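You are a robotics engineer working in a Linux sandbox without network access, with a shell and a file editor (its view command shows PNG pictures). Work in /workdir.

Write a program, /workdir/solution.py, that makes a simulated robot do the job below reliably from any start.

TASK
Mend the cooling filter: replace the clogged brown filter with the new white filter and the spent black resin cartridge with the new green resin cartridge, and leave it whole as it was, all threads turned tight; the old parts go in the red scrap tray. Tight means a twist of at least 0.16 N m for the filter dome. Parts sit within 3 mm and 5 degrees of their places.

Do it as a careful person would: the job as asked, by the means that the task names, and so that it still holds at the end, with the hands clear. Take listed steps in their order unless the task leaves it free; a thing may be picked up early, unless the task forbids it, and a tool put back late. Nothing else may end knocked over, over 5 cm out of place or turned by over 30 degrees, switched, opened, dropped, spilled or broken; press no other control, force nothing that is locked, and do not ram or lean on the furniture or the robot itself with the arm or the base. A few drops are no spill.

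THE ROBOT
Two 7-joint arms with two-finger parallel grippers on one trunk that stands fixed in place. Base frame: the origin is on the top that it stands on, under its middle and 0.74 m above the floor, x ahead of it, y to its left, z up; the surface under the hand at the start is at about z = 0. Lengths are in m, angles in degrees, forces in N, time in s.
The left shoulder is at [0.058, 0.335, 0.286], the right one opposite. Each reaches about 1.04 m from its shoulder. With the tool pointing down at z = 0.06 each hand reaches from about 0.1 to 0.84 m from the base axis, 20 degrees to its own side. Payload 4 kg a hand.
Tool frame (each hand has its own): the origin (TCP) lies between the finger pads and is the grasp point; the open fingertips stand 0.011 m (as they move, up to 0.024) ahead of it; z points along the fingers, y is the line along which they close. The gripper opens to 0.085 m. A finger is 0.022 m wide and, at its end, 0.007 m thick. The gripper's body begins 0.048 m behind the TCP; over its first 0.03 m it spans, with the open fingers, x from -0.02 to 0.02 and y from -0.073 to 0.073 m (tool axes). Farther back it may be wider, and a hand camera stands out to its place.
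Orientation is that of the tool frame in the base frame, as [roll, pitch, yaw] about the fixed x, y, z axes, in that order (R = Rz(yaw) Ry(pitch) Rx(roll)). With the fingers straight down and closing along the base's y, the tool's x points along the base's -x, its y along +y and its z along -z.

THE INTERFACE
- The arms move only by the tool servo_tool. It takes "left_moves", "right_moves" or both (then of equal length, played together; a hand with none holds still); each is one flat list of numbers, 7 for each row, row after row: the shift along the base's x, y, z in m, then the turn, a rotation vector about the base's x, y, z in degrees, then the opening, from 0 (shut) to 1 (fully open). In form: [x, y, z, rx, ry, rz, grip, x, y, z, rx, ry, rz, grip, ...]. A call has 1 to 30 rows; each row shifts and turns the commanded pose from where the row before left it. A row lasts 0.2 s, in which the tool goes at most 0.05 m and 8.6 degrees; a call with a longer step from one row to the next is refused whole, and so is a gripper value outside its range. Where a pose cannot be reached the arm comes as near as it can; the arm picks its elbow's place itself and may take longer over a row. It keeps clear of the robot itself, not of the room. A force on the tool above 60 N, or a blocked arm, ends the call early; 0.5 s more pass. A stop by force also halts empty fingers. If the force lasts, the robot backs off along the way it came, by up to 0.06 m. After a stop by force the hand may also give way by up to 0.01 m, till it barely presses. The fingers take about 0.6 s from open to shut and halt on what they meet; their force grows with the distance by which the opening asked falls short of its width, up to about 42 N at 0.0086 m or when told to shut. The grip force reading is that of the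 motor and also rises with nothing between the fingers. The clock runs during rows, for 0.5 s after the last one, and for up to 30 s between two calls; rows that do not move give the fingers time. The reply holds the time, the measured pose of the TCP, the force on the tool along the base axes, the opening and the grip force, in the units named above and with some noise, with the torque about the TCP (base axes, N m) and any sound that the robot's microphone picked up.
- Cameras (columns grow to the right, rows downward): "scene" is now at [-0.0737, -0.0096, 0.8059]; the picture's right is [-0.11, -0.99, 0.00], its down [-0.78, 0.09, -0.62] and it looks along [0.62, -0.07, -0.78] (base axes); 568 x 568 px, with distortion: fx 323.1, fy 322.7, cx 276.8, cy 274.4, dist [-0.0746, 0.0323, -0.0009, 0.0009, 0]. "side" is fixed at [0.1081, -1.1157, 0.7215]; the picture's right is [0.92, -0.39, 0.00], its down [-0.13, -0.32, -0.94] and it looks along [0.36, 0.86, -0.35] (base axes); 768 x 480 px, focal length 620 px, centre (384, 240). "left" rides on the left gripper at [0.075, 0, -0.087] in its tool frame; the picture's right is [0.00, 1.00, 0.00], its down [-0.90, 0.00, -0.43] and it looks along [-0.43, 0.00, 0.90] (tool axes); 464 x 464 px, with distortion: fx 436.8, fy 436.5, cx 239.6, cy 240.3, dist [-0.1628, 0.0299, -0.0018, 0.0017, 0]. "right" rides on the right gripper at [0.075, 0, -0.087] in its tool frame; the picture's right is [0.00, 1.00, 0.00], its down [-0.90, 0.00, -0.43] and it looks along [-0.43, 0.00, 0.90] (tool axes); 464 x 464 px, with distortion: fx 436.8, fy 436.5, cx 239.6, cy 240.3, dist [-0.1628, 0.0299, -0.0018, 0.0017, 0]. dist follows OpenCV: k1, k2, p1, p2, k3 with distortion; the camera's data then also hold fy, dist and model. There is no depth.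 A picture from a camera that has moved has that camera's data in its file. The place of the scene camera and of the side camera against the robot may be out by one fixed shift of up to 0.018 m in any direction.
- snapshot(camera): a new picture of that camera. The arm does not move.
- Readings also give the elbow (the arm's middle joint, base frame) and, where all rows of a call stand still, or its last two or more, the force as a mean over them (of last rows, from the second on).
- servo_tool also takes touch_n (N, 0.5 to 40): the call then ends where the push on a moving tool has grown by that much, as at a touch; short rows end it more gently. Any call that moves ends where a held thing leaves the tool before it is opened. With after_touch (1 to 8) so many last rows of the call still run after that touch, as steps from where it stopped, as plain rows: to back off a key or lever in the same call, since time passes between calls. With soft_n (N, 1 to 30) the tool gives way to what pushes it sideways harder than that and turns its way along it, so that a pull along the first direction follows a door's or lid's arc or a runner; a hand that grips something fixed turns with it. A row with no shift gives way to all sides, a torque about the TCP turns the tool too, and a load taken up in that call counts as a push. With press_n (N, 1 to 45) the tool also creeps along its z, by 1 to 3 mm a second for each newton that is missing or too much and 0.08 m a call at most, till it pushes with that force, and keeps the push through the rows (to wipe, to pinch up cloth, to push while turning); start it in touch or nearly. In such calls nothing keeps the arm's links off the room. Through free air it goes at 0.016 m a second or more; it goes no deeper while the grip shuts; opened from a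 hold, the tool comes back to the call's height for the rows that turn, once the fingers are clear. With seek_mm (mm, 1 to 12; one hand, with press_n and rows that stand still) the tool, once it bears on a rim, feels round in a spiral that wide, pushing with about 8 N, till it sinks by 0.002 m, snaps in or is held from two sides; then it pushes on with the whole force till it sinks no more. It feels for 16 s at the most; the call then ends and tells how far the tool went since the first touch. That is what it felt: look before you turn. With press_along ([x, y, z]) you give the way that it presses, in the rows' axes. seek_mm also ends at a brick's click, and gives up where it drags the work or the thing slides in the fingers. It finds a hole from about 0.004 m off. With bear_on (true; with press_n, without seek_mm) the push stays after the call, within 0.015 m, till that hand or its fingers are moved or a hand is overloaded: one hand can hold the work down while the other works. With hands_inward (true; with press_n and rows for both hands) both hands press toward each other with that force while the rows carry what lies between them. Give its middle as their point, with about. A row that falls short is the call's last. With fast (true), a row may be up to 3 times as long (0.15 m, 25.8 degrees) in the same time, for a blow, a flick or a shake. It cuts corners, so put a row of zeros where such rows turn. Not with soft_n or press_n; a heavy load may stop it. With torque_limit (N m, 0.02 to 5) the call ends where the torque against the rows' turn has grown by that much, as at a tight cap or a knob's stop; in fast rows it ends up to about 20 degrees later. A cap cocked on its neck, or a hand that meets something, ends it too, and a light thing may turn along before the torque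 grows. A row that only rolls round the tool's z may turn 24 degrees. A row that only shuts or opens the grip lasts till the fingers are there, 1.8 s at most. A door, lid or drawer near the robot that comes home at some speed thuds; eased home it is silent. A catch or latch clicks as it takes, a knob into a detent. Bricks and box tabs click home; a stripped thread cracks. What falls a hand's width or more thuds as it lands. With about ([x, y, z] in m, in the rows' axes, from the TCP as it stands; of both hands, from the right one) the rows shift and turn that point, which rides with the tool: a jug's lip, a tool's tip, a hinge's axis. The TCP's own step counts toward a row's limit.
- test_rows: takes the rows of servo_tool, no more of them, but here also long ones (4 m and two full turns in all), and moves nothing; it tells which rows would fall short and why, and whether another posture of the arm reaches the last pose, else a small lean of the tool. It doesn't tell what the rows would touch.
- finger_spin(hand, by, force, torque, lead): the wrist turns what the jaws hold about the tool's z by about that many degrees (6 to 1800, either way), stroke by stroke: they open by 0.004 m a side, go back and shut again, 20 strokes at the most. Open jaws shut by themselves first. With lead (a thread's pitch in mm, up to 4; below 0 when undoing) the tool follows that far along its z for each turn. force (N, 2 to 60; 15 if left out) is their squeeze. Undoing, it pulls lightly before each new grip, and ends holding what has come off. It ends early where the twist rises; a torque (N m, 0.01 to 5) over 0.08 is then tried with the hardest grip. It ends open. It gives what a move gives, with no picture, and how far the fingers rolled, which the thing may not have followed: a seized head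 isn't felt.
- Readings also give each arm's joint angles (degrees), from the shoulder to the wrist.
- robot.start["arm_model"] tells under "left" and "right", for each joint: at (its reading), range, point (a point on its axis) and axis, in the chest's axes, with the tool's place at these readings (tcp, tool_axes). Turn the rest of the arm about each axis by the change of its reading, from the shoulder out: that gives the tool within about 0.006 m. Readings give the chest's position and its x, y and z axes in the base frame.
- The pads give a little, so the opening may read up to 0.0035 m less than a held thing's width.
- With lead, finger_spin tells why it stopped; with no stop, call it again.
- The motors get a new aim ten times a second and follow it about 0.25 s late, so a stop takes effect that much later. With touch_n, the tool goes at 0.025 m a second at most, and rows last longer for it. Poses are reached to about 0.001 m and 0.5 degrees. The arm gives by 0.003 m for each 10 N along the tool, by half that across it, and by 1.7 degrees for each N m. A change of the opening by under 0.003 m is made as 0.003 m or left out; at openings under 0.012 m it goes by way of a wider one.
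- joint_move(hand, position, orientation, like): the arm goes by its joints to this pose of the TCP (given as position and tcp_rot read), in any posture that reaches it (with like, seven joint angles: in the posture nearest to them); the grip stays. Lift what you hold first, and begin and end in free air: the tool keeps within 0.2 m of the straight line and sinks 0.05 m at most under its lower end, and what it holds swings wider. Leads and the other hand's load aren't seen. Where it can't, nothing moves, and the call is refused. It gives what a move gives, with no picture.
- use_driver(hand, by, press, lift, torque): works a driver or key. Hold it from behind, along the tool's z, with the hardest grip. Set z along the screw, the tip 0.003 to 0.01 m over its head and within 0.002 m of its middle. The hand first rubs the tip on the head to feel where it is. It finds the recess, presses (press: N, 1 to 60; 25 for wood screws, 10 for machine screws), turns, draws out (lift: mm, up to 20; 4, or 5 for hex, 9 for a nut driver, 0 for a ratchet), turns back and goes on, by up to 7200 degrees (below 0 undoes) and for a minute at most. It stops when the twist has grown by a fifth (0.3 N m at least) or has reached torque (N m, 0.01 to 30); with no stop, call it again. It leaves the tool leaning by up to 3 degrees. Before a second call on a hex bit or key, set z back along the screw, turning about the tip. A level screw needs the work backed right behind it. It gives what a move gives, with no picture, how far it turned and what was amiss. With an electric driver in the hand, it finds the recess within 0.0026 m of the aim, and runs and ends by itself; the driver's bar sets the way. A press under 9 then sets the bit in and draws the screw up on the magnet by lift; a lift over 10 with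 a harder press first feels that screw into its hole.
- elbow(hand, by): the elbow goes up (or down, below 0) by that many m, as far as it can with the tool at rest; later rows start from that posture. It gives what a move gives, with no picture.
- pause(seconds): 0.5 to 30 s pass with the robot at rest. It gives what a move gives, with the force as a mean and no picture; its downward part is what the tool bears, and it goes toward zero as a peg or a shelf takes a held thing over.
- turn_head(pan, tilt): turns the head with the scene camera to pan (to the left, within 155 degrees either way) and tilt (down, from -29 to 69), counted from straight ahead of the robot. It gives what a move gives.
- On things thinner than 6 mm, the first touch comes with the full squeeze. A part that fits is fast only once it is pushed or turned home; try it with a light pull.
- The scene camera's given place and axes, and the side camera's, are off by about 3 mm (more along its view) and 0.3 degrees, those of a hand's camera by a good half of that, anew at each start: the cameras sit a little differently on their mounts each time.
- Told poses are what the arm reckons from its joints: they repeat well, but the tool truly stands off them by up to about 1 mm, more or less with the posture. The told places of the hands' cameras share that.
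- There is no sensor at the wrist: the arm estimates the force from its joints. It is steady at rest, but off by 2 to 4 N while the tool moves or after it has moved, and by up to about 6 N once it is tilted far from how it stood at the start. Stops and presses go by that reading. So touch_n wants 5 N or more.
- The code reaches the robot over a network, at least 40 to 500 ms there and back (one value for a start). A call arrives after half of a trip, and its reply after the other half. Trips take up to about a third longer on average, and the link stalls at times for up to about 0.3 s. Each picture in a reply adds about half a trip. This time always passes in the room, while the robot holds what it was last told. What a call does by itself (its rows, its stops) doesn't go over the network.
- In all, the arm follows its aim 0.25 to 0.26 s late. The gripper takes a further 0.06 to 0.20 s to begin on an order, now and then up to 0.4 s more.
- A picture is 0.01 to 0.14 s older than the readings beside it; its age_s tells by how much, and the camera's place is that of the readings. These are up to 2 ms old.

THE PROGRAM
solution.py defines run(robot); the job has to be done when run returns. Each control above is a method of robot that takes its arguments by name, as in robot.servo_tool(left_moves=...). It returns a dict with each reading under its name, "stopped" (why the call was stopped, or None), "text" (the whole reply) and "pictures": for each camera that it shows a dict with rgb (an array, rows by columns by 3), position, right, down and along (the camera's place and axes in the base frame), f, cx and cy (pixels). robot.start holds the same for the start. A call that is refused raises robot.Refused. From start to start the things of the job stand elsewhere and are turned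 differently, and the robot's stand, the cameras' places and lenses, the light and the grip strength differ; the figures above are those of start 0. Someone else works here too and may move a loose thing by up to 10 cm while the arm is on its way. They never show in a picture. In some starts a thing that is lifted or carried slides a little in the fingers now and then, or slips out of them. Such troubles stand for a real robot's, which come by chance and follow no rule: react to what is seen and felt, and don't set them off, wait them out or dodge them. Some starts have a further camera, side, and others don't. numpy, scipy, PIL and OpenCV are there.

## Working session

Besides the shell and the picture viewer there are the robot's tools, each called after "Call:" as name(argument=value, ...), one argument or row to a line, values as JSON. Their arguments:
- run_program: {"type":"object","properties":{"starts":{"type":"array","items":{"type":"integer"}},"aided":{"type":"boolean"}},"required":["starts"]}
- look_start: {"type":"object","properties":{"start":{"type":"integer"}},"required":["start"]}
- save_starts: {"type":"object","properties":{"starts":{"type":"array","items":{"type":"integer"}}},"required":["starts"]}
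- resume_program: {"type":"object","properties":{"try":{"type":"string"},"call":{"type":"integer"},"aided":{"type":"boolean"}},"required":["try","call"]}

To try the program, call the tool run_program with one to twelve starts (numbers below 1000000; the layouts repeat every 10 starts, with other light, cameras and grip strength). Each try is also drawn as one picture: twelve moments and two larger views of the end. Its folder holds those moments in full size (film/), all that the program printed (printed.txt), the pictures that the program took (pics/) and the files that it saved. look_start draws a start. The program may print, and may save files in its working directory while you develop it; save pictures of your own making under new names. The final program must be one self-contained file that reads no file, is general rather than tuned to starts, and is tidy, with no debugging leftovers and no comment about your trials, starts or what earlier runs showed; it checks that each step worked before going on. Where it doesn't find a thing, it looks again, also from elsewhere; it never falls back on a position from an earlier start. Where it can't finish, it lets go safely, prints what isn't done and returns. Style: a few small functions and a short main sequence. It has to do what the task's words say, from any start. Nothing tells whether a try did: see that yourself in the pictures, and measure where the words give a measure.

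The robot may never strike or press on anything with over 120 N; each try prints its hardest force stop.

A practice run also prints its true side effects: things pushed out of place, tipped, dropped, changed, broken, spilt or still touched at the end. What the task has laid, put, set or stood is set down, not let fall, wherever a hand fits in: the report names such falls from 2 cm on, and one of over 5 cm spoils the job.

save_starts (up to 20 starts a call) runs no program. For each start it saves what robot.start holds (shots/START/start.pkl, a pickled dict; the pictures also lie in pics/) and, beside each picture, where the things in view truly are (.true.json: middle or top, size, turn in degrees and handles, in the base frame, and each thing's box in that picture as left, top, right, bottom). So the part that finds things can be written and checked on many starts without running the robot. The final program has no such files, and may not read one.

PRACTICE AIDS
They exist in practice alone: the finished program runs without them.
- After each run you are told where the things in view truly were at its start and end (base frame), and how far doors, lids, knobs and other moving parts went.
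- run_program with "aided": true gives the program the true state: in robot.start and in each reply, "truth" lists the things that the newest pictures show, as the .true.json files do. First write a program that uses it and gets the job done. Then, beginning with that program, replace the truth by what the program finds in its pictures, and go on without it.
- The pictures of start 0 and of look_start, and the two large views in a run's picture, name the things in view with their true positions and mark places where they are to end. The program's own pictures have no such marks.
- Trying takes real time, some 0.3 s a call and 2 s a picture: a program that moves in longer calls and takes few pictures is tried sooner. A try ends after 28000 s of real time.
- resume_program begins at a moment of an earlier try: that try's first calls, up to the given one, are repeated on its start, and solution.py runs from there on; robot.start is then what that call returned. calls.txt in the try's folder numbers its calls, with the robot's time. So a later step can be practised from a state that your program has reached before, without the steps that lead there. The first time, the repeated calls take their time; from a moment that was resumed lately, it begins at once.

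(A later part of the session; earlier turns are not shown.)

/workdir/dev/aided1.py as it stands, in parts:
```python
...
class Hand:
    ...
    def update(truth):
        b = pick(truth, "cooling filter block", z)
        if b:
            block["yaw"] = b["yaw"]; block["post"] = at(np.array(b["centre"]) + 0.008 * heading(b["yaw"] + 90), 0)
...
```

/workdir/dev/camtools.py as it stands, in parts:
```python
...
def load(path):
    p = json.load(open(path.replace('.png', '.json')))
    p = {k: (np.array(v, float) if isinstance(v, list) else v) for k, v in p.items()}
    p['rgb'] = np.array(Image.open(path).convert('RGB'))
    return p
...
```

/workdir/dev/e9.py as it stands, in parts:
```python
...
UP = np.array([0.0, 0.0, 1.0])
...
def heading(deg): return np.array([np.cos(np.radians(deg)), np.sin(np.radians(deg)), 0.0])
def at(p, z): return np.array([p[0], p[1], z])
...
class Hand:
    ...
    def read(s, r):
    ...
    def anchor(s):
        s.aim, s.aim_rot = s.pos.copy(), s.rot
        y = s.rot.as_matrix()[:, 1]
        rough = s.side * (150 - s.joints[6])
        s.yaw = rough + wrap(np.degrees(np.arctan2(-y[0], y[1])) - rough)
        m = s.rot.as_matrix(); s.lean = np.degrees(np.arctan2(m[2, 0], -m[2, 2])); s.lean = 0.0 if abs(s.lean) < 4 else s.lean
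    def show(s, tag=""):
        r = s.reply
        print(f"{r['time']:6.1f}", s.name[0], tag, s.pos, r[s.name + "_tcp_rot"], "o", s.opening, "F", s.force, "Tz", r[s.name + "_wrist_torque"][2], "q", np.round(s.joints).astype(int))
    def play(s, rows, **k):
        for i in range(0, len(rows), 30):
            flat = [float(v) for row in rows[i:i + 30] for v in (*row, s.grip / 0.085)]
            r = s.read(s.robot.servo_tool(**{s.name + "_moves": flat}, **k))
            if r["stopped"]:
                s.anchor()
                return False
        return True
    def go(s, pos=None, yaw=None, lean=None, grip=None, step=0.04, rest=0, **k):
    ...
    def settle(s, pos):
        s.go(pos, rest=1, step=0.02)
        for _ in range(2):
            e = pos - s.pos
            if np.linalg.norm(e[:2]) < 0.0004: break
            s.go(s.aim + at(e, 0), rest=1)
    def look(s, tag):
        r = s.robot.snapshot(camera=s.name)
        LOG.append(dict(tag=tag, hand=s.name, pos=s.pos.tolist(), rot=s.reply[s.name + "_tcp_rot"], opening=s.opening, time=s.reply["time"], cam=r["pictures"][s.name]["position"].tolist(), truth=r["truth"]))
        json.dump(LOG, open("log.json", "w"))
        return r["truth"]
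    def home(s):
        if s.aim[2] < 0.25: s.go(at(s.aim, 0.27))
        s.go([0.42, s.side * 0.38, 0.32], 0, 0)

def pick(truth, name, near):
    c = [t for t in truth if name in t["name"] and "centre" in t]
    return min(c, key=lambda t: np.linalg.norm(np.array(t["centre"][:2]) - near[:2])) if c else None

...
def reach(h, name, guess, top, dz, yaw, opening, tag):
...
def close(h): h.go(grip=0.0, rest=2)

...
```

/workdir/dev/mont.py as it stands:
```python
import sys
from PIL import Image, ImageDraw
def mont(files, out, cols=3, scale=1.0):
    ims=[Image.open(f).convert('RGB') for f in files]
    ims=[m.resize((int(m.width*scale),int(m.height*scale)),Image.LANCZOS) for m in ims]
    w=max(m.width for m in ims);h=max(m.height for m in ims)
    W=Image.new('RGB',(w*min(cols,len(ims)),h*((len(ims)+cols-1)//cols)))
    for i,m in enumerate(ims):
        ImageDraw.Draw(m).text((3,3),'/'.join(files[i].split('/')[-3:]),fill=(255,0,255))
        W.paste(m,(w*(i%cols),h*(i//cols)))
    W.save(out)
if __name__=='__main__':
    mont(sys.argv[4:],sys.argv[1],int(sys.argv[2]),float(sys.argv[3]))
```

Call:
resume_program(
  try="012_start1",
  call=159,
  aided=true,
)

```text
start 1: the program ran to its end; ended at 347 s after 58 calls; force stops 0; side effects: none; picture: runs/013_start1/film.png
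truly, at the start (base frame, m): cooling filter block middle [0.508, 0.051, 0.074], turned 65.0 degrees; new white filter middle [0.491, -0.268, 0.047], turned 110.0 degrees; new green resin cartridge middle [0.467, -0.2, 0.047], turned 110.0 degrees; filter dome middle [0.475, 0.0, 0.095], turned 65.0 degrees; filter dome middle [0.527, 0.108, 0.095], turned 65.0 degrees; yellow locking bar middle [0.501, 0.054, 0.148], turned 65.0 degrees; clogged brown filter middle [0.475, 0.0, 0.081], turned 65.0 degrees; spent black resin cartridge middle [0.527, 0.108, 0.081], turned 65.0 degrees; red scrap tray top [0.488, 0.308, 0.004], turned 80.0 degrees; red scrap tray middle [0.488, 0.308, 0.018], turned 80.0 degrees; spares tray middle [0.479, -0.234, 0.007], turned 110.0 degrees; cooling filter leaflet middle [0.178, -0.02, 0.133], turned 90.0 degrees
truly, at the end (base frame, m): cooling filter block middle [0.508, 0.05, 0.074], turned 65.0 degrees; new white filter middle [0.491, -0.268, 0.047], turned 110.0 degrees; new green resin cartridge middle [0.467, -0.2, 0.047], turned 110.0 degrees; filter dome middle [0.475, 0.0, 0.101], turned 110.0 degrees; filter dome middle [0.527, 0.108, 0.095], turned 65.0 degrees; yellow locking bar middle [0.501, 0.054, 0.152], turned 65.0 degrees; clogged brown filter middle [0.475, 0.0, 0.081], turned 65.0 degrees; spent black resin cartridge middle [0.527, 0.108, 0.081], turned 65.0 degrees; red scrap tray top [0.488, 0.308, 0.004], turned 80.0 degrees; red scrap tray middle [0.488, 0.308, 0.018], turned 80.0 degrees; spares tray middle [0.479, -0.234, 0.007], turned 110.0 degrees
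0.0244 F [ 0.  -0.1 22.3] Tz -0.06 q [ 14  63 -75  65  60  89  80]
      p bar ([0.501, 0.054, 0.152], 65.0, 2) block ([0.508, 0.05, 0.074], 65.0)
 324.0 r press 26 [0.5008 0.0544 0.1695] [-179.9, 0.1, 155.0] o 0.0244 F [-0.5 -0.8 25.3] Tz -0.05 q [ 14  63 -75  65  60  89  80]
      p bar ([0.501, 0.054, 0.152], 65.0, 2) block ([0.508, 0.05, 0.074], 65.0)
 326.4 r press 30 [0.5008 0.0544 0.1695] [180.0, 0.2, 155.0] o 0.0244 F [-1.  -1.7 28.7] Tz -0.05 q [ 14  63 -75  65  60  89  80]
      p bar ([0.501, 0.054, 0.152], 65.0, 2) block ([0.508, 0.05, 0.074], 65.0)
 328.7 r press 36 [0.5008 0.0545 0.1694] [180.0, 0.3, 155.0] o 0.0244 F [-1.8 -2.9 34.8] Tz -0.03 q [ 14  63 -75  66  60  88  80]
      p bar ([0.501, 0.054, 0.152], 65.0, 2) block ([0.508, 0.05, 0.074], 65.0)
 331.0 r press 42 [0.5008 0.0546 0.1693] [-179.8, 0.4, 155.0] o 0.0244 F [-2.7 -4.  42.3] Tz -0.05 q [ 14  63 -74  65  60  89  80]
      p bar ([0.501, 0.054, 0.152], 65.0, 2) block ([0.508, 0.05, 0.074], 65.0)
 332.8 r rest [0.5009 0.0546 0.1692] [-179.8, 0.0, 155.1] o 0.0244 F [-3.8 -5.  42. ] Tz 0.02 q [ 14  63 -74  65  59  89  80]
 334.3 r tug [0.501  0.0545 0.1693] [-180.0, -0.1, 155.1] o 0.0244 F [-3.8 -4.7 38.9] Tz 0.01 q [ 14  63 -75  65  59  88  80]
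      tug bar ([0.502, 0.054, 0.152], 65.0, 2) block ([0.508, 0.05, 0.074], 65.0)
 336.3 r tug [0.501  0.0545 0.1694] [-180.0, -0.1, 155.1] o 0.0244 F [-3.7 -4.6 37.5] Tz 0.0 q [ 14  63 -75  65  59  88  80]
      tug bar ([0.502, 0.054, 0.152], 65.0, 2) block ([0.508, 0.05, 0.074], 65.0)
 338.3 r SHORT of [0.5008 0.0546 0.1738] -25.00139625773032 [0.501  0.0544 0.1694] [179.9, -0.1, 155.1] o 0.0244 F [-3.1 -4.  34.4] Tz 0.01 q [ 14  63 -75  65  59  88  80]
 338.3 r tug [0.501  0.0544 0.1694] [179.9, -0.1, 155.1] o 0.0244 F [-3.1 -4.  34.4] Tz 0.01 q [ 14  63 -75  65  59  88  80]
      tug bar ([0.502, 0.054, 0.152], 65.0, 2) block ([0.508, 0.05, 0.074], 65.0)
 341.6 r SHORT of [0.5008 0.0546 0.1738] -25.00139625773032 [0.5007 0.0542 0.1697] [180.0, -0.2, 155.0] o 0.0431 F [ 0.8 -0.6  0.3] Tz -0.07 q [ 14  63 -74  65  59  88  80]
 343.1 r SHORT of [0.5008 0.0546 0.26  ] -25.00139625773032 [0.5002 0.0531 0.2324] [179.8, -0.6, 155.1] o 0.0431 F [ 1.2 -0.1  1.2] Tz -0.12 q [ 15  58 -75  59  55  94  84]
      end bar ([0.501, 0.054, 0.152], 65.0, 2) block ([0.508, 0.05, 0.074], 65.0)
 346.7 r SHORT of [ 0.42 -0.38  0.32] 0 [ 0.4197 -0.3819  0.2918] [179.2, -0.4, 180.0] o 0.0431 F [ 1.5  0.2 -0.9] Tz -0.06 q [ -58   54 -109   98   50  100  130]
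```

```bash
cd /workdir; cat runs/013_start1/printed.txt | cut -c1-190 | head -30; cat runs/013_start1/calls.txt | sed -n 105,165p
```

```text
   held bar barback_gripped t=293.6 offset [-0.0006 -0.0001  0.0182] tilt 0 dyaw 90 open 0.024 centre [0.335, -0.381, 0.017]
   held bar barback_up t=295.4 offset [-0.0004 -0.0004  0.0184] tilt 0 dyaw 90 open 0.024 centre [0.335, -0.381, 0.052]
   held bar barback_lifted t=297.7 offset [-0.0005 -0.0003  0.0183] tilt 0 dyaw 90 open 0.024 centre [0.335, -0.381, 0.222]
   held bar barback_beside t=301.5 offset [-0.0011 -0.0005  0.0179] tilt 0 dyaw 90 open 0.024 centre [0.538, 0.035, 0.222]
   held bar barback_over t=305.9 offset [-0.0007 -0.0001  0.0181] tilt 0 dyaw 90 open 0.024 centre [0.501, 0.053, 0.182]
   ! right 309.8 ["stopped in row 13 (right hand): the force on the tool changed by as much as was asked; the commanded pose now lies on the row's line, as far"]
 309.8 r bar touch [0.5008 0.054  0.1705] [-179.9, 0.0, 155.0] o 0.024 F [ 1.4  1.3 -0.7] Tz -0.06 q [ 14  63 -75  65  60  89  80]
      barback_touch bar ([0.501, 0.054, 0.153], 65.0, 1) block ([0.508, 0.05, 0.074], 65.0)
 312.2 r press 6 [0.5007 0.054  0.1704] [-179.9, 0.1, 155.0] o 0.024 F [2.1 2.9 4.6] Tz -0.05 q [ 14  63 -75  65  60  89  80]
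      p bar ([0.501, 0.054, 0.153], 65.0, 1) block ([0.508, 0.05, 0.074], 65.0)
 314.5 r press 10 [0.5007 0.0542 0.1702] [-179.8, 0.2, 155.0] o 0.024 F [1.8 2.4 9.1] Tz -0.05 q [ 14  63 -75  65  60  89  80]
      p bar ([0.501, 0.054, 0.153], 65.0, 1) block ([0.508, 0.05, 0.074], 65.0)
 317.0 r press 14 [0.5008 0.0544 0.1697] [-179.7, 0.2, 155.0] o 0.0244 F [ 1.2  1.6 13.7] Tz -0.06 q [ 14  63 -75  65  60  89  80]
      p bar ([0.501, 0.054, 0.152], 65.0, 2) block ([0.508, 0.05, 0.074], 65.0)
 319.3 r press 18 [0.5008 0.0544 0.1697] [-179.8, 0.2, 155.0] o 0.0244 F [ 0.5  0.7 17.2] Tz -0.05 q [ 14  63 -75  65  60  89  80]
      p bar ([0.501, 0.054, 0.152], 65.0, 2) block ([0.508, 0.05, 0.074], 65.0)
 321.6 r press 22 [0.5009 0.0544 0.1695] [-179.9, 0.1, 155.0] o 0.0244 F [ 0.  -0.1 22.3] Tz -0.06 q [ 14  63 -75  65  60  89  80]
      p bar ([0.501, 0.054, 0.152], 65.0, 2) block ([0.508, 0.05, 0.074], 65.0)
 324.0 r press 26 [0.5008 0.0544 0.1695] [-179.9, 0.1, 155.0] o 0.0244 F [-0.5 -0.8 25.3] Tz -0.05 q [ 14  63 -75  65  60  89  80]
      p bar ([0.501, 0.054, 0.152], 65.0, 2) block ([0.508, 0.05, 0.074], 65.0)
 326.4 r press 30 [0.5008 0.0544 0.1695] [180.0, 0.2, 155.0] o 0.0244 F [-1.  -1.7 28.7] Tz -0.05 q [ 14  63 -75  65  60  89  80]
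      p bar ([0.501, 0.054, 0.152], 65.0, 2) block ([0.508, 0.05, 0.074], 65.0)
 328.7 r press 36 [0.5008 0.0545 0.1694] [180.0, 0.3, 155.0] o 0.0244 F [-1.8 -2.9 34.8] Tz -0.03 q [ 14  63 -75  66  60  88  80]
      p bar ([0.501, 0.054, 0.152], 65.0, 2) block ([0.508, 0.05, 0.074], 65.0)
 331.0 r press 42 [0.5008 0.0546 0.1693] [-179.8, 0.4, 155.0] o 0.0244 F [-2.7 -4.  42.3] Tz -0.05 q [ 14  63 -74  65  60  89  80]
      p bar ([0.501, 0.054, 0.152], 65.0, 2) block ([0.508, 0.05, 0.074], 65.0)
 332.8 r rest [0.5009 0.0546 0.1692] [-179.8, 0.0, 155.1] o 0.0244 F [-3.8 -5.  42. ] Tz 0.02 q [ 14  63 -74  65  59  89  80]
 334.3 r tug [0.501  0.0545 0.1693] [-180.0, -0.1, 155.1] o 0.0244 F [-3.8 -4.7 38.9] Tz 0.01 q [ 14  63 -75  65  59  88  80]
      tug bar ([0.502, 0.054, 0.152], 65.0, 2) block ([0.508, 0.05, 0.074], 65.0)
 336.3 r tug [0.501  0.0545 0.1694] [-180.0, -0.1, 155.1] o 0.0244 F [-3.7 -4.6 37.5] Tz 0.0 q [ 14  63 -75  65  59  88  80]
105 180.2 s snapshot
106 181.0 s servo_tool
107 182.3 s servo_tool
108 183.6 s servo_tool
109 183.9 s snapshot
110 185.0 s servo_tool
111 188.9 s servo_tool
112 189.2 s snapshot
113 191.1 s servo_tool
114 194.9 s servo_tool
115 196.3 s servo_tool
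116 198.0 s servo_tool
117 198.3 s snapshot
118 199.8 s servo_tool
119 203.6 s servo_tool
120 205.3 s servo_tool
121 209.1 s servo_tool
122 209.4 s snapshot
123 210.8 s servo_tool
124 214.8 s servo_tool
125 216.8 s servo_tool
126 221.7 s servo_tool
127 222.0 s snapshot
128 223.9 s servo_tool
129 228.3 s servo_tool
130 230.1 s servo_tool
131 232.1 s servo_tool
132 232.3 s snapshot
133 234.3 s servo_tool
134 235.8 s servo_tool
135 237.6 s servo_tool
136 239.2 s servo_tool
137 240.9 s servo_tool
138 242.5 s servo_tool
139 242.8 s snapshot
140 244.7 s servo_tool
141 246.2 s servo_tool
142 248.1 s servo_tool
143 249.6 s servo_tool
144 251.4 s servo_tool
145 253.0 s servo_tool
146 253.2 s snapshot
147 255.1 s servo_tool
148 256.7 s servo_tool
149 258.4 s servo_tool
150 260.0 s servo_tool
151 261.8 s servo_tool
152 263.4 s servo_tool
153 263.6 s snapshot
154 265.5 s servo_tool
155 267.0 s servo_tool
156 268.8 s servo_tool
157 270.3 s servo_tool
158 270.6 s snapshot
159 271.0 s snapshot
160 272.4 s pause
161 273.8 s servo_tool
162 274.9 s servo_tool
163 275.2 s snapshot
164 279.0 s servo_tool
165 281.9 s servo_tool
```

View /workdir/runs/013_start1/film.png

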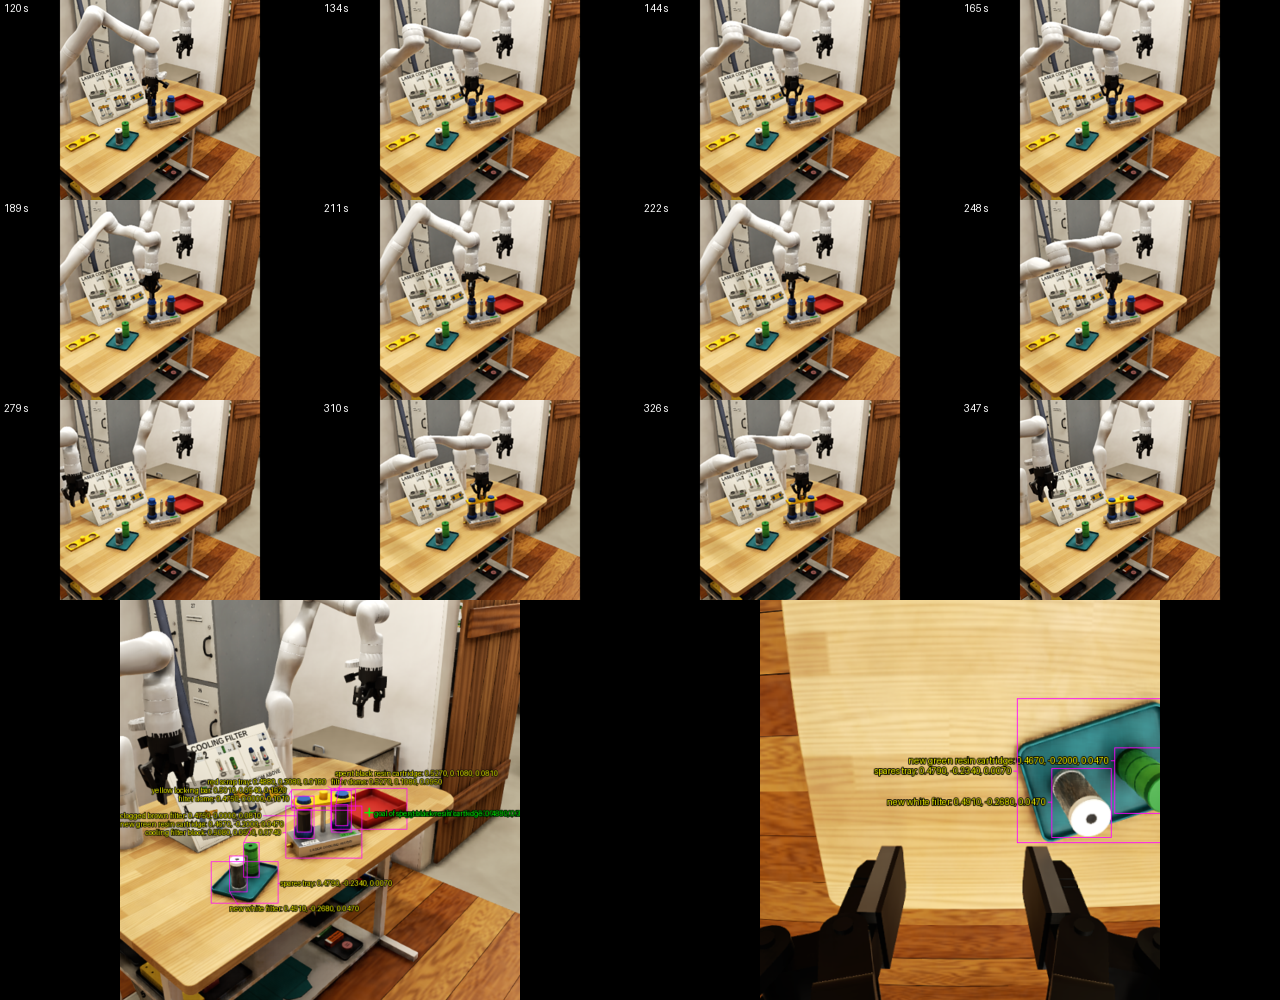

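```bash
cd /workdir && cat dev/head1.py > dev/e9.py && cat >> dev/e9.py <<'E'
def st(h, tag, name="bar"):
    T = h.look(tag); d = pick(T, name, h.pos); b = pick(T, "cooling filter block", h.pos)
    print("     ", tag, name, d and (d["centre"], d["yaw"], d["tilt"]), "block", b and (b["centre"], b["yaw"]))

def roll(h, by, lead=0.0, step=24, **k):
    n = int(np.ceil(abs(by) / step))
    axis = -h.aim_rot.apply([0, 0, 1])
    row = [0, 0, lead * by / 360 / n, *(axis * by / n)]
    h.aim = h.aim + UP * lead * by / 360; h.yaw += by; h.aim_rot = Rot.from_rotvec(axis * by, degrees=True) * h.aim_rot
    return h.play([row] * n, **k)

def run(robot):
    r = robot.pause(seconds=0.5); robot.start.update({k: v for k, v in r.items() if k != "pictures"})
    R = Hand(robot, "right"); R.grip = 0.0; R.go(lean=0); st(R, "s", "dome")
    def regrip():
        R.grip = 0.05; R.play([[0] * 6]); roll(R, -35 - R.yaw); R.grip = 0.0; R.play([[0] * 6])
    for by in (-230, -230, -225):
        regrip(); roll(R, by, lead=0.003, torque_limit=0.35); R.show("turned"); st(R, "t", "dome")
    regrip()
    for i in range(4):
        ok = roll(R, -60, lead=0.003, step=2, torque_limit=0.25); R.show("slow"); st(R, "t", "dome")
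        if not ok: break
    for i in range(2):
        ok = roll(R, -15, lead=0.003, step=1, torque_limit=0.25); R.show("slower"); st(R, "t", "dome")
    R.go(grip=0.062, lean=0, rest=2); R.go(at(R.aim, 0.25)); z = np.zeros(3)
    b = pick(R.look("x"), "cooling filter block", z)
    post = at(np.array(b["centre"]) + 0.008 * heading(b["yaw"] + 90), 0); byaw = b["yaw"]
    barspot = np.array([0.335, -0.38, 0])
    reach(R, "bar", barspot, 0.034, 0.001, 0, 0.043, "barback"); close(R)
    R.go(at(R.aim, 0.07), step=0.02); R.go(at(R.aim, 0.24))
    R.go(at(post, 0.24), byaw - 90, rest=1)
    R.settle(at(post, 0.20))
    R.go(at(R.aim, 0.16), step=0.003, touch_n=8); R.show("bar touch"); st(R, "barback_touch")
    for n in (6, 10, 14, 18, 22, 26, 30, 36, 42):
        R.play([[0] * 6] * 6, press_n=n); R.show(f"press {n}"); st(R, "p")
        if "click" in R.reply["text"]: print(R.reply["text"]); break
    R.play([[0] * 6] * 10, press_n=1); R.show("press 1")
    R.anchor(); R.go(rest=2); R.show("rest")
    for i in range(4): R.go(R.aim + 0.0015 * UP, rest=3); R.show("tug")
    st(R, "tug")
    R.go(grip=0.043, rest=2); R.show("open"); R.go(at(R.aim, 0.26)); st(R, "end"); R.home()
E
cp dev/e9.py solution.py
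```

```text
(no output)
```

Call:
resume_program(
  try="012_start1",
  call=159,
  aided=true,
)

```text
start 1: the program ran to its end; ended at 384 s after 73 calls; force stops 0; side effects: none; picture: runs/014_start1/film.png
truly, at the start (base frame, m): cooling filter block middle [0.508, 0.051, 0.074], turned 65.0 degrees; new white filter middle [0.491, -0.268, 0.047], turned 110.0 degrees; new green resin cartridge middle [0.467, -0.2, 0.047], turned 110.0 degrees; filter dome middle [0.475, 0.0, 0.095], turned 65.0 degrees; filter dome middle [0.527, 0.108, 0.095], turned 65.0 degrees; yellow locking bar middle [0.501, 0.054, 0.148], turned 65.0 degrees; clogged brown filter middle [0.475, 0.0, 0.081], turned 65.0 degrees; spent black resin cartridge middle [0.527, 0.108, 0.081], turned 65.0 degrees; red scrap tray top [0.488, 0.308, 0.004], turned 80.0 degrees; red scrap tray middle [0.488, 0.308, 0.018], turned 80.0 degrees; spares tray middle [0.479, -0.234, 0.007], turned 110.0 degrees; cooling filter leaflet middle [0.178, -0.02, 0.133], turned 90.0 degrees
truly, at the end (base frame, m): cooling filter block middle [0.508, 0.05, 0.074], turned 65.0 degrees; new white filter middle [0.491, -0.268, 0.047], turned 110.0 degrees; new green resin cartridge middle [0.467, -0.2, 0.047], turned 110.0 degrees; filter dome middle [0.475, 0.0, 0.099], turned -66.0 degrees; filter dome middle [0.527, 0.108, 0.095], turned 65.0 degrees; yellow locking bar middle [0.501, 0.054, 0.151], turned 65.0 degrees; clogged brown filter middle [0.475, 0.0, 0.081], turned 65.0 degrees; spent black resin cartridge middle [0.527, 0.108, 0.081], turned 65.0 degrees; red scrap tray top [0.488, 0.308, 0.004], turned 80.0 degrees; red scrap tray middle [0.488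, 0.308, 0.018], turned 80.0 degrees; spares tray middle [0.479, -0.234, 0.007], turned 110.0 degrees
], 65.0)
 351.2 r press 14 [0.5009 0.0541 0.1687] [-179.9, 0.3, 154.9] o 0.024 F [ 0.7 -1.6 13.3] Tz 0.09 q [ 15  59 -66  66  52  84  83]
      p bar ([0.501, 0.054, 0.151], 65.0, 1) block ([0.508, 0.05, 0.074], 65.0)
 353.5 r press 18 [0.5011 0.0541 0.1687] [180.0, 0.2, 154.9] o 0.024 F [-0.4 -1.5 16.4] Tz 0.03 q [ 15  59 -66  66  52  84  83]
      p bar ([0.501, 0.054, 0.151], 65.0, 1) block ([0.508, 0.05, 0.074], 65.0)
 355.9 r press 22 [0.5012 0.0545 0.1687] [179.9, 0.3, 154.8] o 0.024 F [-1.  -2.3 20.8] Tz 0.05 q [ 15  59 -66  66  52  84  83]
      p bar ([0.501, 0.054, 0.151], 65.0, 1) block ([0.508, 0.05, 0.074], 65.0)
 358.3 r press 26 [0.5012 0.0546 0.1686] [179.8, 0.3, 154.9] o 0.024 F [-2.2 -3.8 25.4] Tz 0.07 q [ 15  59 -66  66  52  84  83]
      p bar ([0.501, 0.054, 0.151], 65.0, 1) block ([0.508, 0.05, 0.074], 65.0)
 360.6 r press 30 [0.5012 0.0545 0.1682] [179.8, 0.4, 154.9] o 0.024 F [-2.1 -3.7 29.4] Tz 0.05 q [ 15  59 -66  66  52  84  82]
      p bar ([0.501, 0.054, 0.151], 65.0, 1) block ([0.508, 0.05, 0.074], 65.0)
 363.0 r press 36 [0.5013 0.0546 0.1682] [179.8, 0.4, 154.9] o 0.024 F [-2.9 -4.9 35.5] Tz 0.06 q [ 15  59 -66  66  52  84  82]
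      p bar ([0.501, 0.054, 0.151], 65.0, 1) block ([0.508, 0.05, 0.074], 65.0)
 365.3 r press 42 [0.5013 0.0546 0.1681] [179.9, 0.5, 154.9] o 0.024 F [-4.  -6.1 41.6] Tz 0.06 q [ 15  59 -66  66  52  84  83]
      p bar ([0.501, 0.054, 0.151], 65.0, 1) block ([0.508, 0.05, 0.074], 65.0)
 368.5 r press 1 [0.501  0.0541 0.1683] [179.9, 0.2, 154.9] o 0.024 F [ 5.2  2.7 -0.2] Tz 0.08 q [ 15  59 -66  66  52  84  83]
 369.9 r rest [0.501  0.0541 0.1683] [179.9, 0.2, 154.9] o 0.024 F [ 5.1  2.8 -0.2] Tz 0.09 q [ 15  59 -66  66  52  84  83]
 371.4 r tug [0.5009 0.054  0.1684] [179.8, 0.1, 154.9] o 0.024 F [ 5.3  2.9 -1.5] Tz 0.07 q [ 15  59 -66  66  52  83  83]
 373.1 r tug [0.5008 0.054  0.1687] [179.8, 0.1, 154.9] o 0.024 F [ 5.2  3.1 -2.8] Tz 0.05 q [ 15  59 -66  66  52  83  83]
 374.6 r tug [0.5007 0.0539 0.1705] [179.8, 0.1, 154.9] o 0.024 F [ 5.4  2.5 -2.6] Tz -0.01 q [ 15  59 -66  66  52  84  83]
 376.2 r tug [0.5006 0.0538 0.172 ] [179.8, 0.1, 154.9] o 0.024 F [ 4.7  2.6 -3.1] Tz 0.01 q [ 15  59 -66  66  52  84  83]
      tug bar ([0.501, 0.054, 0.155], 65.0, 1) block ([0.508, 0.05, 0.074], 65.0)
 378.6 r open [0.5006 0.0538 0.1725] [179.7, 0.2, 154.9] o 0.0431 F [ 1.9 -2.1 -0.8] Tz -0.02 q [ 15  59 -66  66  52  84  83]
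      end bar ([0.501, 0.054, 0.151], 65.0, 1) block ([0.508, 0.05, 0.074], 65.0)
```

```bash
cd /workdir; cat runs/014_start1/printed.txt | cut -c1-170 | head -70
```

```text
      s dome ([0.475, 0.0, 0.101], 110.0, 0) block ([0.508, 0.05, 0.074], 65.0)
 281.6 r turned [0.4749 0.0009 0.1806] [179.9, -0.1, -85.3] o 0.0 F [ 0.2 -1.2  1. ] Tz -0.14 q [ 72  50  68  81 -46  80 -89]
      t dome ([0.475, 0.0, 0.1], 57.0, 0) block ([0.508, 0.05, 0.074], 65.0)
   ! right 290.8 ['stopped in row 3 (right hand): the held thing left the tool; the commanded pose is now the measured one']
 290.8 r turned [0.4762 0.0003 0.1803] [179.8, -0.2, 77.3] o 0.0 F [-1.7 -1.2  1. ] Tz 0.08 q [ 27  38 -21  79  14  65  28]
      t dome ([0.475, 0.0, 0.1], -4.0, 0) block ([0.508, 0.05, 0.074], 65.0)
 299.6 r turned [0.4765 0.0002 0.1796] [-179.6, 0.0, -80.0] o 0.0 F [ 0.3 -2.9  3.1] Tz -0.01 q [ 72  49  66  82 -45  78 -84]
      t dome ([0.475, 0.0, 0.099], -60.0, 0) block ([0.508, 0.05, 0.074], 65.0)
   ! right 308.7 ['stopped in row 4 (right hand): the held thing left the tool; the commanded pose is now the measured one']
 308.7 r slow [0.4768 0.0006 0.1797] [179.8, 0.0, 137.7] o 0.0 F [ 1.  -0.4 -0.9] Tz 0.04 q [  7  53 -67  78  49  79  64]
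      t dome ([0.475, 0.0, 0.099], -66.0, 0) block ([0.508, 0.05, 0.074], 65.0)
 312.9 r slower [ 0.4771 -0.0002  0.1797] [179.9, 0.0, 122.8] o 0.0 F [ 1.3  1.3 -1.4] Tz 0.01 q [  8  52 -63  78  46  78  51]
      t dome ([0.475, 0.0, 0.099], -66.0, 0) block ([0.508, 0.05, 0.074], 65.0)
 317.0 r slower [ 0.4766 -0.0001  0.1797] [-179.9, 0.0, 107.9] o 0.0 F [ 0.6 -1.5 -1.7] Tz 0.0 q [  9  50 -60  78  43  76  38]
      t dome ([0.475, 0.0, 0.099], -66.0, 0) block ([0.508, 0.05, 0.074], 65.0)
   ! right 344.1 ["stopped in row 14 (right hand): the force on the tool changed by as much as was asked; the commanded pose now lies on the row's line, as far"]
 344.1 r bar touch [0.5011 0.0537 0.1692] [180.0, -0.1, 154.9] o 0.024 F [ 1.  -0.2 -1.3] Tz 0.07 q [ 15  59 -67  66  52  84  83]
      barback_touch bar ([0.501, 0.054, 0.151], 65.0, 1) block ([0.508, 0.05, 0.074], 65.0)
 346.5 r press 6 [0.5009 0.0538 0.1691] [-179.9, 0.2, 154.9] o 0.024 F [2.  0.  5.7] Tz 0.08 q [ 15  59 -66  66  52  84  83]
      p bar ([0.501, 0.054, 0.151], 65.0, 1) block ([0.508, 0.05, 0.074], 65.0)
 348.9 r press 10 [0.5009 0.054  0.1688] [-179.8, 0.3, 154.9] o 0.024 F [ 1.4 -0.6  8.9] Tz 0.08 q [ 15  59 -66  66  52  84  83]
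      p bar ([0.501, 0.054, 0.151], 65.0, 1) block ([0.508, 0.05, 0.074], 65.0)
 351.2 r press 14 [0.5009 0.0541 0.1687] [-179.9, 0.3, 154.9] o 0.024 F [ 0.7 -1.6 13.3] Tz 0.09 q [ 15  59 -66  66  52  84  83]
      p bar ([0.501, 0.054, 0.151], 65.0, 1) block ([0.508, 0.05, 0.074], 65.0)
 353.5 r press 18 [0.5011 0.0541 0.1687] [180.0, 0.2, 154.9] o 0.024 F [-0.4 -1.5 16.4] Tz 0.03 q [ 15  59 -66  66  52  84  83]
      p bar ([0.501, 0.054, 0.151], 65.0, 1) block ([0.508, 0.05, 0.074], 65.0)
 355.9 r press 22 [0.5012 0.0545 0.1687] [179.9, 0.3, 154.8] o 0.024 F [-1.  -2.3 20.8] Tz 0.05 q [ 15  59 -66  66  52  84  83]
      p bar ([0.501, 0.054, 0.151], 65.0, 1) block ([0.508, 0.05, 0.074], 65.0)
 358.3 r press 26 [0.5012 0.0546 0.1686] [179.8, 0.3, 154.9] o 0.024 F [-2.2 -3.8 25.4] Tz 0.07 q [ 15  59 -66  66  52  84  83]
      p bar ([0.501, 0.054, 0.151], 65.0, 1) block ([0.508, 0.05, 0.074], 65.0)
 360.6 r press 30 [0.5012 0.0545 0.1682] [179.8, 0.4, 154.9] o 0.024 F [-2.1 -3.7 29.4] Tz 0.05 q [ 15  59 -66  66  52  84  82]
      p bar ([0.501, 0.054, 0.151], 65.0, 1) block ([0.508, 0.05, 0.074], 65.0)
 363.0 r press 36 [0.5013 0.0546 0.1682] [179.8, 0.4, 154.9] o 0.024 F [-2.9 -4.9 35.5] Tz 0.06 q [ 15  59 -66  66  52  84  82]
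      p bar ([0.501, 0.054, 0.151], 65.0, 1) block ([0.508, 0.05, 0.074], 65.0)
 365.3 r press 42 [0.5013 0.0546 0.1681] [179.9, 0.5, 154.9] o 0.024 F [-4.  -6.1 41.6] Tz 0.06 q [ 15  59 -66  66  52  84  83]
      p bar ([0.501, 0.054, 0.151], 65.0, 1) block ([0.508, 0.05, 0.074], 65.0)
 368.5 r press 1 [0.501  0.0541 0.1683] [179.9, 0.2, 154.9] o 0.024 F [ 5.2  2.7 -0.2] Tz 0.08 q [ 15  59 -66  66  52  84  83]
 369.9 r rest [0.501  0.0541 0.1683] [179.9, 0.2, 154.9] o 0.024 F [ 5.1  2.8 -0.2] Tz 0.09 q [ 15  59 -66  66  52  84  83]
 371.4 r tug [0.5009 0.054  0.1684] [179.8, 0.1, 154.9] o 0.024 F [ 5.3  2.9 -1.5] Tz 0.07 q [ 15  59 -66  66  52  83  83]
 373.1 r tug [0.5008 0.054  0.1687] [179.8, 0.1, 154.9] o 0.024 F [ 5.2  3.1 -2.8] Tz 0.05 q [ 15  59 -66  66  52  83  83]
 374.6 r tug [0.5007 0.0539 0.1705] [179.8, 0.1, 154.9] o 0.024 F [ 5.4  2.5 -2.6] Tz -0.01 q [ 15  59 -66  66  52  84  83]
 376.2 r tug [0.5006 0.0538 0.172 ] [179.8, 0.1, 154.9] o 0.024 F [ 4.7  2.6 -3.1] Tz 0.01 q [ 15  59 -66  66  52  84  83]
      tug bar ([0.501, 0.054, 0.155], 65.0, 1) block ([0.508, 0.05, 0.074], 65.0)
 378.6 r open [0.5006 0.0538 0.1725] [179.7, 0.2, 154.9] o 0.0431 F [ 1.9 -2.1 -0.8] Tz -0.02 q [ 15  59 -66  66  52  84  83]
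      end bar ([0.501, 0.054, 0.151], 65.0, 1) block ([0.508, 0.05, 0.074], 65.0)
```

```bash
cd /workdir && python3 - <<'E'
s=open('dev/e9.py').read()
s=s.replace('''R.grip = 0.0; R.go(lean=0); st(R, "s", "dome")''','''R.go(lean=0, grip=0.055, rest=2); R.settle(np.array([0.475, 0, 0.162])); st(R, "s", "dome")''')
s=s.replace("for by in (-230, -230, -225):","for by in (-230, -230, -230):")
open('dev/e9.py','w').write(s)
E
cp dev/e9.py solution.py
```

```text
(no output)
```

Call:
resume_program(
  try="012_start1",
  call=159,
  aided=true,
)

```text
start 1: the program ran to its end; ended at 394 s after 80 calls; force stops 0; side effects: none; picture: runs/015_start1/film.png
truly, at the start (base frame, m): cooling filter block middle [0.508, 0.051, 0.074], turned 65.0 degrees; new white filter middle [0.491, -0.268, 0.047], turned 110.0 degrees; new green resin cartridge middle [0.467, -0.2, 0.047], turned 110.0 degrees; filter dome middle [0.475, 0.0, 0.095], turned 65.0 degrees; filter dome middle [0.527, 0.108, 0.095], turned 65.0 degrees; yellow locking bar middle [0.501, 0.054, 0.148], turned 65.0 degrees; clogged brown filter middle [0.475, 0.0, 0.081], turned 65.0 degrees; spent black resin cartridge middle [0.527, 0.108, 0.081], turned 65.0 degrees; red scrap tray top [0.488, 0.308, 0.004], turned 80.0 degrees; red scrap tray middle [0.488, 0.308, 0.018], turned 80.0 degrees; spares tray middle [0.479, -0.234, 0.007], turned 110.0 degrees; cooling filter leaflet middle [0.178, -0.02, 0.133], turned 90.0 degrees
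truly, at the end (base frame, m): cooling filter block middle [0.508, 0.05, 0.074], turned 65.0 degrees; new white filter middle [0.491, -0.268, 0.047], turned 110.0 degrees; new green resin cartridge middle [0.467, -0.2, 0.047], turned 110.0 degrees; filter dome middle [0.475, 0.0, 0.095], turned 138.0 degrees; filter dome middle [0.527, 0.108, 0.095], turned 65.0 degrees; yellow locking bar middle [0.501, 0.054, 0.148], turned 65.0 degrees; clogged brown filter middle [0.475, 0.0, 0.081], turned 65.0 degrees; spent black resin cartridge middle [0.527, 0.108, 0.081], turned 65.0 degrees; red scrap tray top [0.488, 0.308, 0.004], turned 80.0 degrees; red scrap tray middle [0.488, 0.308, 0.018], turned 80.0 degrees; spares tray middle [0.479, -0.234, 0.007], turned 110.0 degrees
4  82]
      p bar ([0.501, 0.054, 0.149], 65.0, 0) block ([0.508, 0.05, 0.074], 65.0)
 368.3 r press 26 [0.501  0.0542 0.1669] [179.5, 0.2, 155.4] o 0.024 F [-2.6 -3.1 24.6] Tz 0.17 q [ 14  60 -68  66  54  84  82]
      p bar ([0.501, 0.054, 0.149], 65.0, 0) block ([0.508, 0.05, 0.074], 65.0)
 370.6 r press 30 [0.501  0.0542 0.1668] [179.5, 0.3, 155.4] o 0.024 F [-3.6 -4.4 29. ] Tz 0.16 q [ 14  60 -68  67  54  84  82]
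      p bar ([0.501, 0.054, 0.149], 65.0, 0) block ([0.508, 0.05, 0.074], 65.0)
 373.0 r press 36 [0.5011 0.0544 0.1662] [179.5, 0.4, 155.4] o 0.024 F [-3.  -5.5 34.4] Tz 0.15 q [ 15  60 -68  67  54  84  82]
      p bar ([0.501, 0.054, 0.149], 65.0, 0) block ([0.508, 0.05, 0.074], 65.0)
   ! right 375.3 ['heard: snap']
 375.3 r press 42 [0.5009 0.0541 0.1653] [179.6, 0.4, 155.4] o 0.024 F [-3.4 -6.5 41.8] Tz 0.15 q [ 15  60 -68  67  54  84  82]
      p bar ([0.501, 0.054, 0.148], 65.0, 0) block ([0.508, 0.05, 0.074], 65.0)
 378.4 r press 1 [0.501  0.054  0.1653] [179.7, 0.1, 155.4] o 0.024 F [3.3 3.2 1.6] Tz 0.13 q [ 15  60 -67  66  53  84  83]
 379.8 r rest [0.501  0.054  0.1654] [179.7, 0.0, 155.4] o 0.024 F [3.  2.9 1.3] Tz 0.13 q [ 15  60 -67  66  53  84  83]
 381.3 r tug [0.501  0.054  0.1654] [179.7, -0.1, 155.4] o 0.024 F [ 3.5  3.6 -1.8] Tz 0.11 q [ 15  60 -67  66  53  84  83]
 382.9 r tug [0.5011 0.054  0.1654] [179.7, -0.1, 155.5] o 0.024 F [ 3.8  4.  -3.2] Tz 0.11 q [ 15  60 -67  66  53  84  83]
 384.5 r SHORT of [0.501  0.054  0.1698] -24.599476396705285 [0.5011 0.054  0.1654] [179.8, -0.2, 155.5] o 0.024 F [ 4.4  4.8 -6.5] Tz 0.11 q [ 15  60 -67  66  53  84  83]
 384.5 r tug [0.5011 0.054  0.1654] [179.8, -0.2, 155.5] o 0.024 F [ 4.4  4.8 -6.5] Tz 0.11 q [ 15  60 -67  66  53  84  83]
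 386.0 r SHORT of [0.501  0.054  0.1713] -24.599476396705285 [0.5011 0.054  0.1654] [179.8, -0.2, 155.5] o 0.024 F [ 4.6  5.2 -7.9] Tz 0.12 q [ 15  60 -67  66  53  84  83]
 386.0 r tug [0.5011 0.054  0.1654] [179.8, -0.2, 155.5] o 0.024 F [ 4.6  5.2 -7.9] Tz 0.12 q [ 15  60 -67  66  53  84  83]
      tug bar ([0.501, 0.054, 0.148], 65.0, 0) block ([0.508, 0.05, 0.074], 65.0)
 388.6 r SHORT of [0.501  0.054  0.1713] -24.599476396705285 [0.5011 0.054  0.1654] [179.8, -0.2, 155.5] o 0.0431 F [ 2.4 -0.1  3.2] Tz 0.16 q [ 15  60 -67  66  53  84  83]
 388.6 r open [0.5011 0.054  0.1654] [179.8, -0.2, 155.5] o 0.0431 F [ 2.4 -0.1  3.2] Tz 0.16 q [ 15  60 -67  66  53  84  83]
      end bar ([0.501, 0.054, 0.148], 65.0, 0) block ([0.508, 0.05, 0.074], 65.0)
```

```bash
cd /workdir; cat runs/015_start1/printed.txt | cut -c1-170 | head -24
```

```text
      s dome ([0.475, 0.0, 0.101], 110.0, 0) block ([0.508, 0.05, 0.074], 65.0)
 283.4 r turned [0.4751 0.0004 0.1599] [-179.9, 0.3, -84.9] o 0.0392 F [-2.7 -3.3 -0.1] Tz -0.14 q [ 72  50  65  83 -46  76 -88]
      t dome ([0.475, 0.0, 0.099], -120.0, 0) block ([0.508, 0.05, 0.074], 65.0)
 294.9 r turned [ 0.475  -0.0004  0.1582] [179.9, 0.3, -84.9] o 0.0396 F [-0.1 -0.9 -0.4] Tz 0.08 q [ 73  54  72  83 -52  80 -84]
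      t dome ([0.475, 0.0, 0.097], 10.0, 0) block ([0.508, 0.05, 0.074], 65.0)
   ! right 306.8 ['stopped in row 10 (right hand): the torque grew by the amount asked; the commanded pose is now the measured one']
 306.8 r turned [0.4751 0.0002 0.1559] [179.9, 0.4, -84.6] o 0.04 F [ 0.7 -0.8 -0.4] Tz 0.12 q [ 72  52  68  84 -49  77 -86]
      t dome ([0.475, 0.0, 0.095], 141.0, 0) block ([0.508, 0.05, 0.074], 65.0)
   ! right 315.3 ['stopped in row 2 (right hand): the torque grew by the amount asked; the commanded pose is now the measured one']
 315.3 r slow [0.4745 0.0004 0.156 ] [179.8, -0.5, 143.9] o 0.0396 F [ 1.3  0.8 -1.3] Tz -0.33 q [  6  56 -69  80  52  78  68]
      t dome ([0.475, 0.0, 0.095], 139.0, 0) block ([0.508, 0.05, 0.074], 65.0)
   ! right 317.0 ['stopped in row 3 (right hand): the torque grew by the amount asked; the commanded pose is now the measured one']
 317.0 r slower [0.4745 0.0004 0.156 ] [179.8, -0.5, 143.2] o 0.0396 F [ 1.2 -0.1 -1.1] Tz -0.29 q [  6  56 -69  80  52  78  67]
      t dome ([0.475, 0.0, 0.095], 139.0, 0) block ([0.508, 0.05, 0.074], 65.0)
   ! right 318.7 ['stopped in row 3 (right hand): the torque grew by the amount asked; the commanded pose is now the measured one']
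 318.7 r slower [0.4745 0.0005 0.156 ] [179.8, -0.5, 142.5] o 0.0396 F [ 1.  -0.6 -0.4] Tz -0.29 q [  6  56 -68  80  52  78  67]
      t dome ([0.475, 0.0, 0.095], 138.0, 0) block ([0.508, 0.05, 0.074], 65.0)
   ! right 354.1 ["stopped in row 14 (right hand): the force on the tool changed by as much as was asked; the commanded pose now lies on the row's line, as far"]
 354.1 r bar touch [0.5006 0.0537 0.1671] [179.9, 0.0, 155.4] o 0.024 F [ 0.5 -0.3  1.9] Tz 0.18 q [ 15  60 -68  66  54  84  82]
      barback_touch bar ([0.501, 0.054, 0.15], 65.0, 0) block ([0.508, 0.05, 0.074], 65.0)
 356.5 r press 6 [0.5009 0.0538 0.1671] [179.9, 0.0, 155.4] o 0.024 F [-0.5 -0.2  6.2] Tz 0.17 q [ 15  60 -68  66  54  84  82]
      p bar ([0.501, 0.054, 0.149], 65.0, 0) block ([0.508, 0.05, 0.074], 65.0)
 358.8 r press 10 [0.5008 0.0537 0.1671] [179.9, 0.1, 155.4] o 0.024 F [ 0.9 -0.2  9.3] Tz 0.19 q [ 15  60 -68  66  54  84  82]
      p bar ([0.501, 0.054, 0.149], 65.0, 0) block ([0.508, 0.05, 0.074], 65.0)
```

```bash
cd /workdir && ls tmp | head -80; ls runs/011_start1/pics | head -20; python3 - <<'E'
import json
L=json.load(open('runs/011_start1/log.json'))
print([ (i,l['tag']) for i,l in enumerate(L)])
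print(json.dumps(L[3]['truth'],indent=0)[:2500])
E
```

```text
a.png
b.png
000_left.json
000_left.png
000_right.json
000_right.png
000_scene.json
000_scene.png
000_side.json
000_side.png
002_left.json
002_left.png
004_right.json
004_right.png
007_left.json
007_left.png
009_left.json
009_left.png
011_left.json
011_left.png
014_left.json
014_left.png
[(0, 'survey'), (1, 'survey'), (2, 'survey'), (3, 'calib'), (4, 'calib'), (5, 'calib'), (6, 'calib'), (7, 'calib'), (8, 'calib'), (9, 'calib'), (10, 'calib'), (11, 'calib'), (12, 'calib'), (13, 'hold0'), (14, 'hold1'), (15, 'bar_reach0'), (16, 'bar_reach1'), (17, 'bar_reach2'), (18, 'bar_gripped'), (19, 'bar_pulled'), (20, 'bar_lifted'), (21, 'barpark_carried'), (22, 'barpark_low'), (23, 'barpark_left'), (24, 'dome_reach0'), (25, 'dome_reach1'), (26, 'dome_reach2'), (27, 'dome_off'), (28, 'dome_lifted'), (29, 'domepark_carried'), (30, 'domepark_low'), (31, 'domepark_left'), (32, 'old_reach0'), (33, 'old_reach0'), (34, 'old_reach1'), (35, 'old_reach2'), (36, 'old_gripped'), (37, 'old_out'), (38, 'old_lifted'), (39, 'tray'), (40, 'scrap_carried'), (41, 'scrap_low'), (42, 'scrap_left'), (43, 'new_reach0'), (44, 'new_reach1'), (45, 'new_reach2'), (46, 'new_gripped'), (47, 'new_up'), (48, 'new_lifted'), (49, 'new_beside'), (50, 'new_over'), (51, 'new_near'), (52, 'new_seated'), (53, 'new_left'), (54, 'parked_reach0'), (55, 'parked_reach0'), (56, 'parked_reach1'), (57, 'parked_reach2'), (58, 'parked_gripped'), (59, 'parked_up'), (60, 'domeon_lifted'), (61, 'domeon_beside'), (62, 'domeon_over'), (63, 'domeon_near'), (64, 'domeon_seated'), (65, 'dome_done'), (66, 'dome_reach0'), (67, 'dome_reach1'), (68, 'dome_reach2'), (69, 'dome_off'), (70, 'dome_lifted'), (71, 'failed')]
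[
{
"name": "cooling filter block",
"centre": [
0.508,
0.051,
0.074
],
"size": [
0.236,
0.1,
0.147
],
"yaw": 65.0,
"tilt": 0,
"foot_top_z": [
0.0,
0.147
]
},
{
"name": "new white filter",
"centre": [
0.491,
-0.268,
0.047
],
"size": [
0.037,
0.037,
0.085
],
"yaw": 110.0,
"tilt": 0,
"foot_top_z": [
0.004,
0.089
]
},
{
"name": "new green resin cartridge",
"centre": [
0.467,
-0.2,
0.047
],
"size": [
0.037,
0.037,
0.085
],
"yaw": 110.0,
"tilt": 0,
"foot_top_z": [
0.004,
0.089
]
},
{
"name": "filter dome",
"centre": [
0.475,
0.0,
0.095
],
"size": [
0.058,
0.058,
0.113
],
"yaw": 65.0,
"tilt": 0,
"foot_top_z": [
0.038,
0.151
]
},
{
"name": "filter dome",
"centre": [
0.527,
0.108,
0.095
],
"size": [
0.058,
0.058,
0.113
],
"yaw": 65.0,
"tilt": 0,
"foot_top_z": [
0.038,
0.151
]
},
{
"name": "yellow locking bar",
"centre": [
0.501,
0.054,
0.148
],
"size": [
0.176,
0.054,
0.034
],
"yaw": 65.0,
"tilt": 0,
"foot_top_z": [
0.131,
0.165
]
},
{
"name": "clogged brown filter",
"centre": [
0.475,
0.0,
0.081
],
"size": [
0.037,
0.037,
0.085
],
"yaw": 65.0,
"tilt": 0,
"foot_top_z": [
0.038,
0.123
]
},
{
"name": "spent black resin cartridge",
"centre": [
0.527,
0.108,
0.081
],
"size": [
0.037,
0.037,
0.085
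],
"yaw": 65.0,
"tilt": 0,
"foot_top_z": [
0.038,
0.123
]
},
{
"name": "red scrap tray",
"top": [
0.488,
0.308,
0.004
],
"size": [
0.188,
0.158
],
"yaw": 80.0
},
{
"name": "spares tray",
"centre": [
0.479,
-0.234,
0.007
],
"size": [
0.16,
0.12,
0.014
],
"yaw": 110.0,
"tilt": 0,
"foot_top_z": [
0.0,
0.014
]
},
{
"name": "red scrap tray",
"centre": [
0.488,
0.308,
0.018
],
"size": [
0.2,
0.17,
0.035
],
"yaw": 80.0,
"tilt": 0,
"foot_top_z": [
0.0,
0.035
]
},
{
"name": "cooling filter leaflet",
"centre": [
0.178,
-0.02,
0.133
],
"size": [
0.42,
0.193,
0.265
],
"yaw": 90.0,
"tilt": 0,
"foot_top_z": [
0.0,
0.265
]
}
]
```

```bash
cd /workdir && python3 dev/mont.py tmp/side_a.png 2 1.0 shots/0/pics/000_side.png shots/1/pics/000_side.png shots/2/pics/000_side.png shots/3/pics/000_side.png 2>&1 | tail -1; ls shots/*/pics/*side.png
```

```text
shots/0/pics/000_side.png
shots/1/pics/000_side.png
shots/10/pics/000_side.png
shots/11/pics/000_side.png
shots/12/pics/000_side.png
shots/13/pics/000_side.png
shots/14/pics/000_side.png
shots/15/pics/000_side.png
shots/16/pics/000_side.png
shots/17/pics/000_side.png
shots/18/pics/000_side.png
shots/19/pics/000_side.png
shots/2/pics/000_side.png
shots/3/pics/000_side.png
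shots/4/pics/000_side.png
shots/5/pics/000_side.png
shots/6/pics/000_side.png
shots/7/pics/000_side.png
shots/8/pics/000_side.png
shots/9/pics/000_side.png
```

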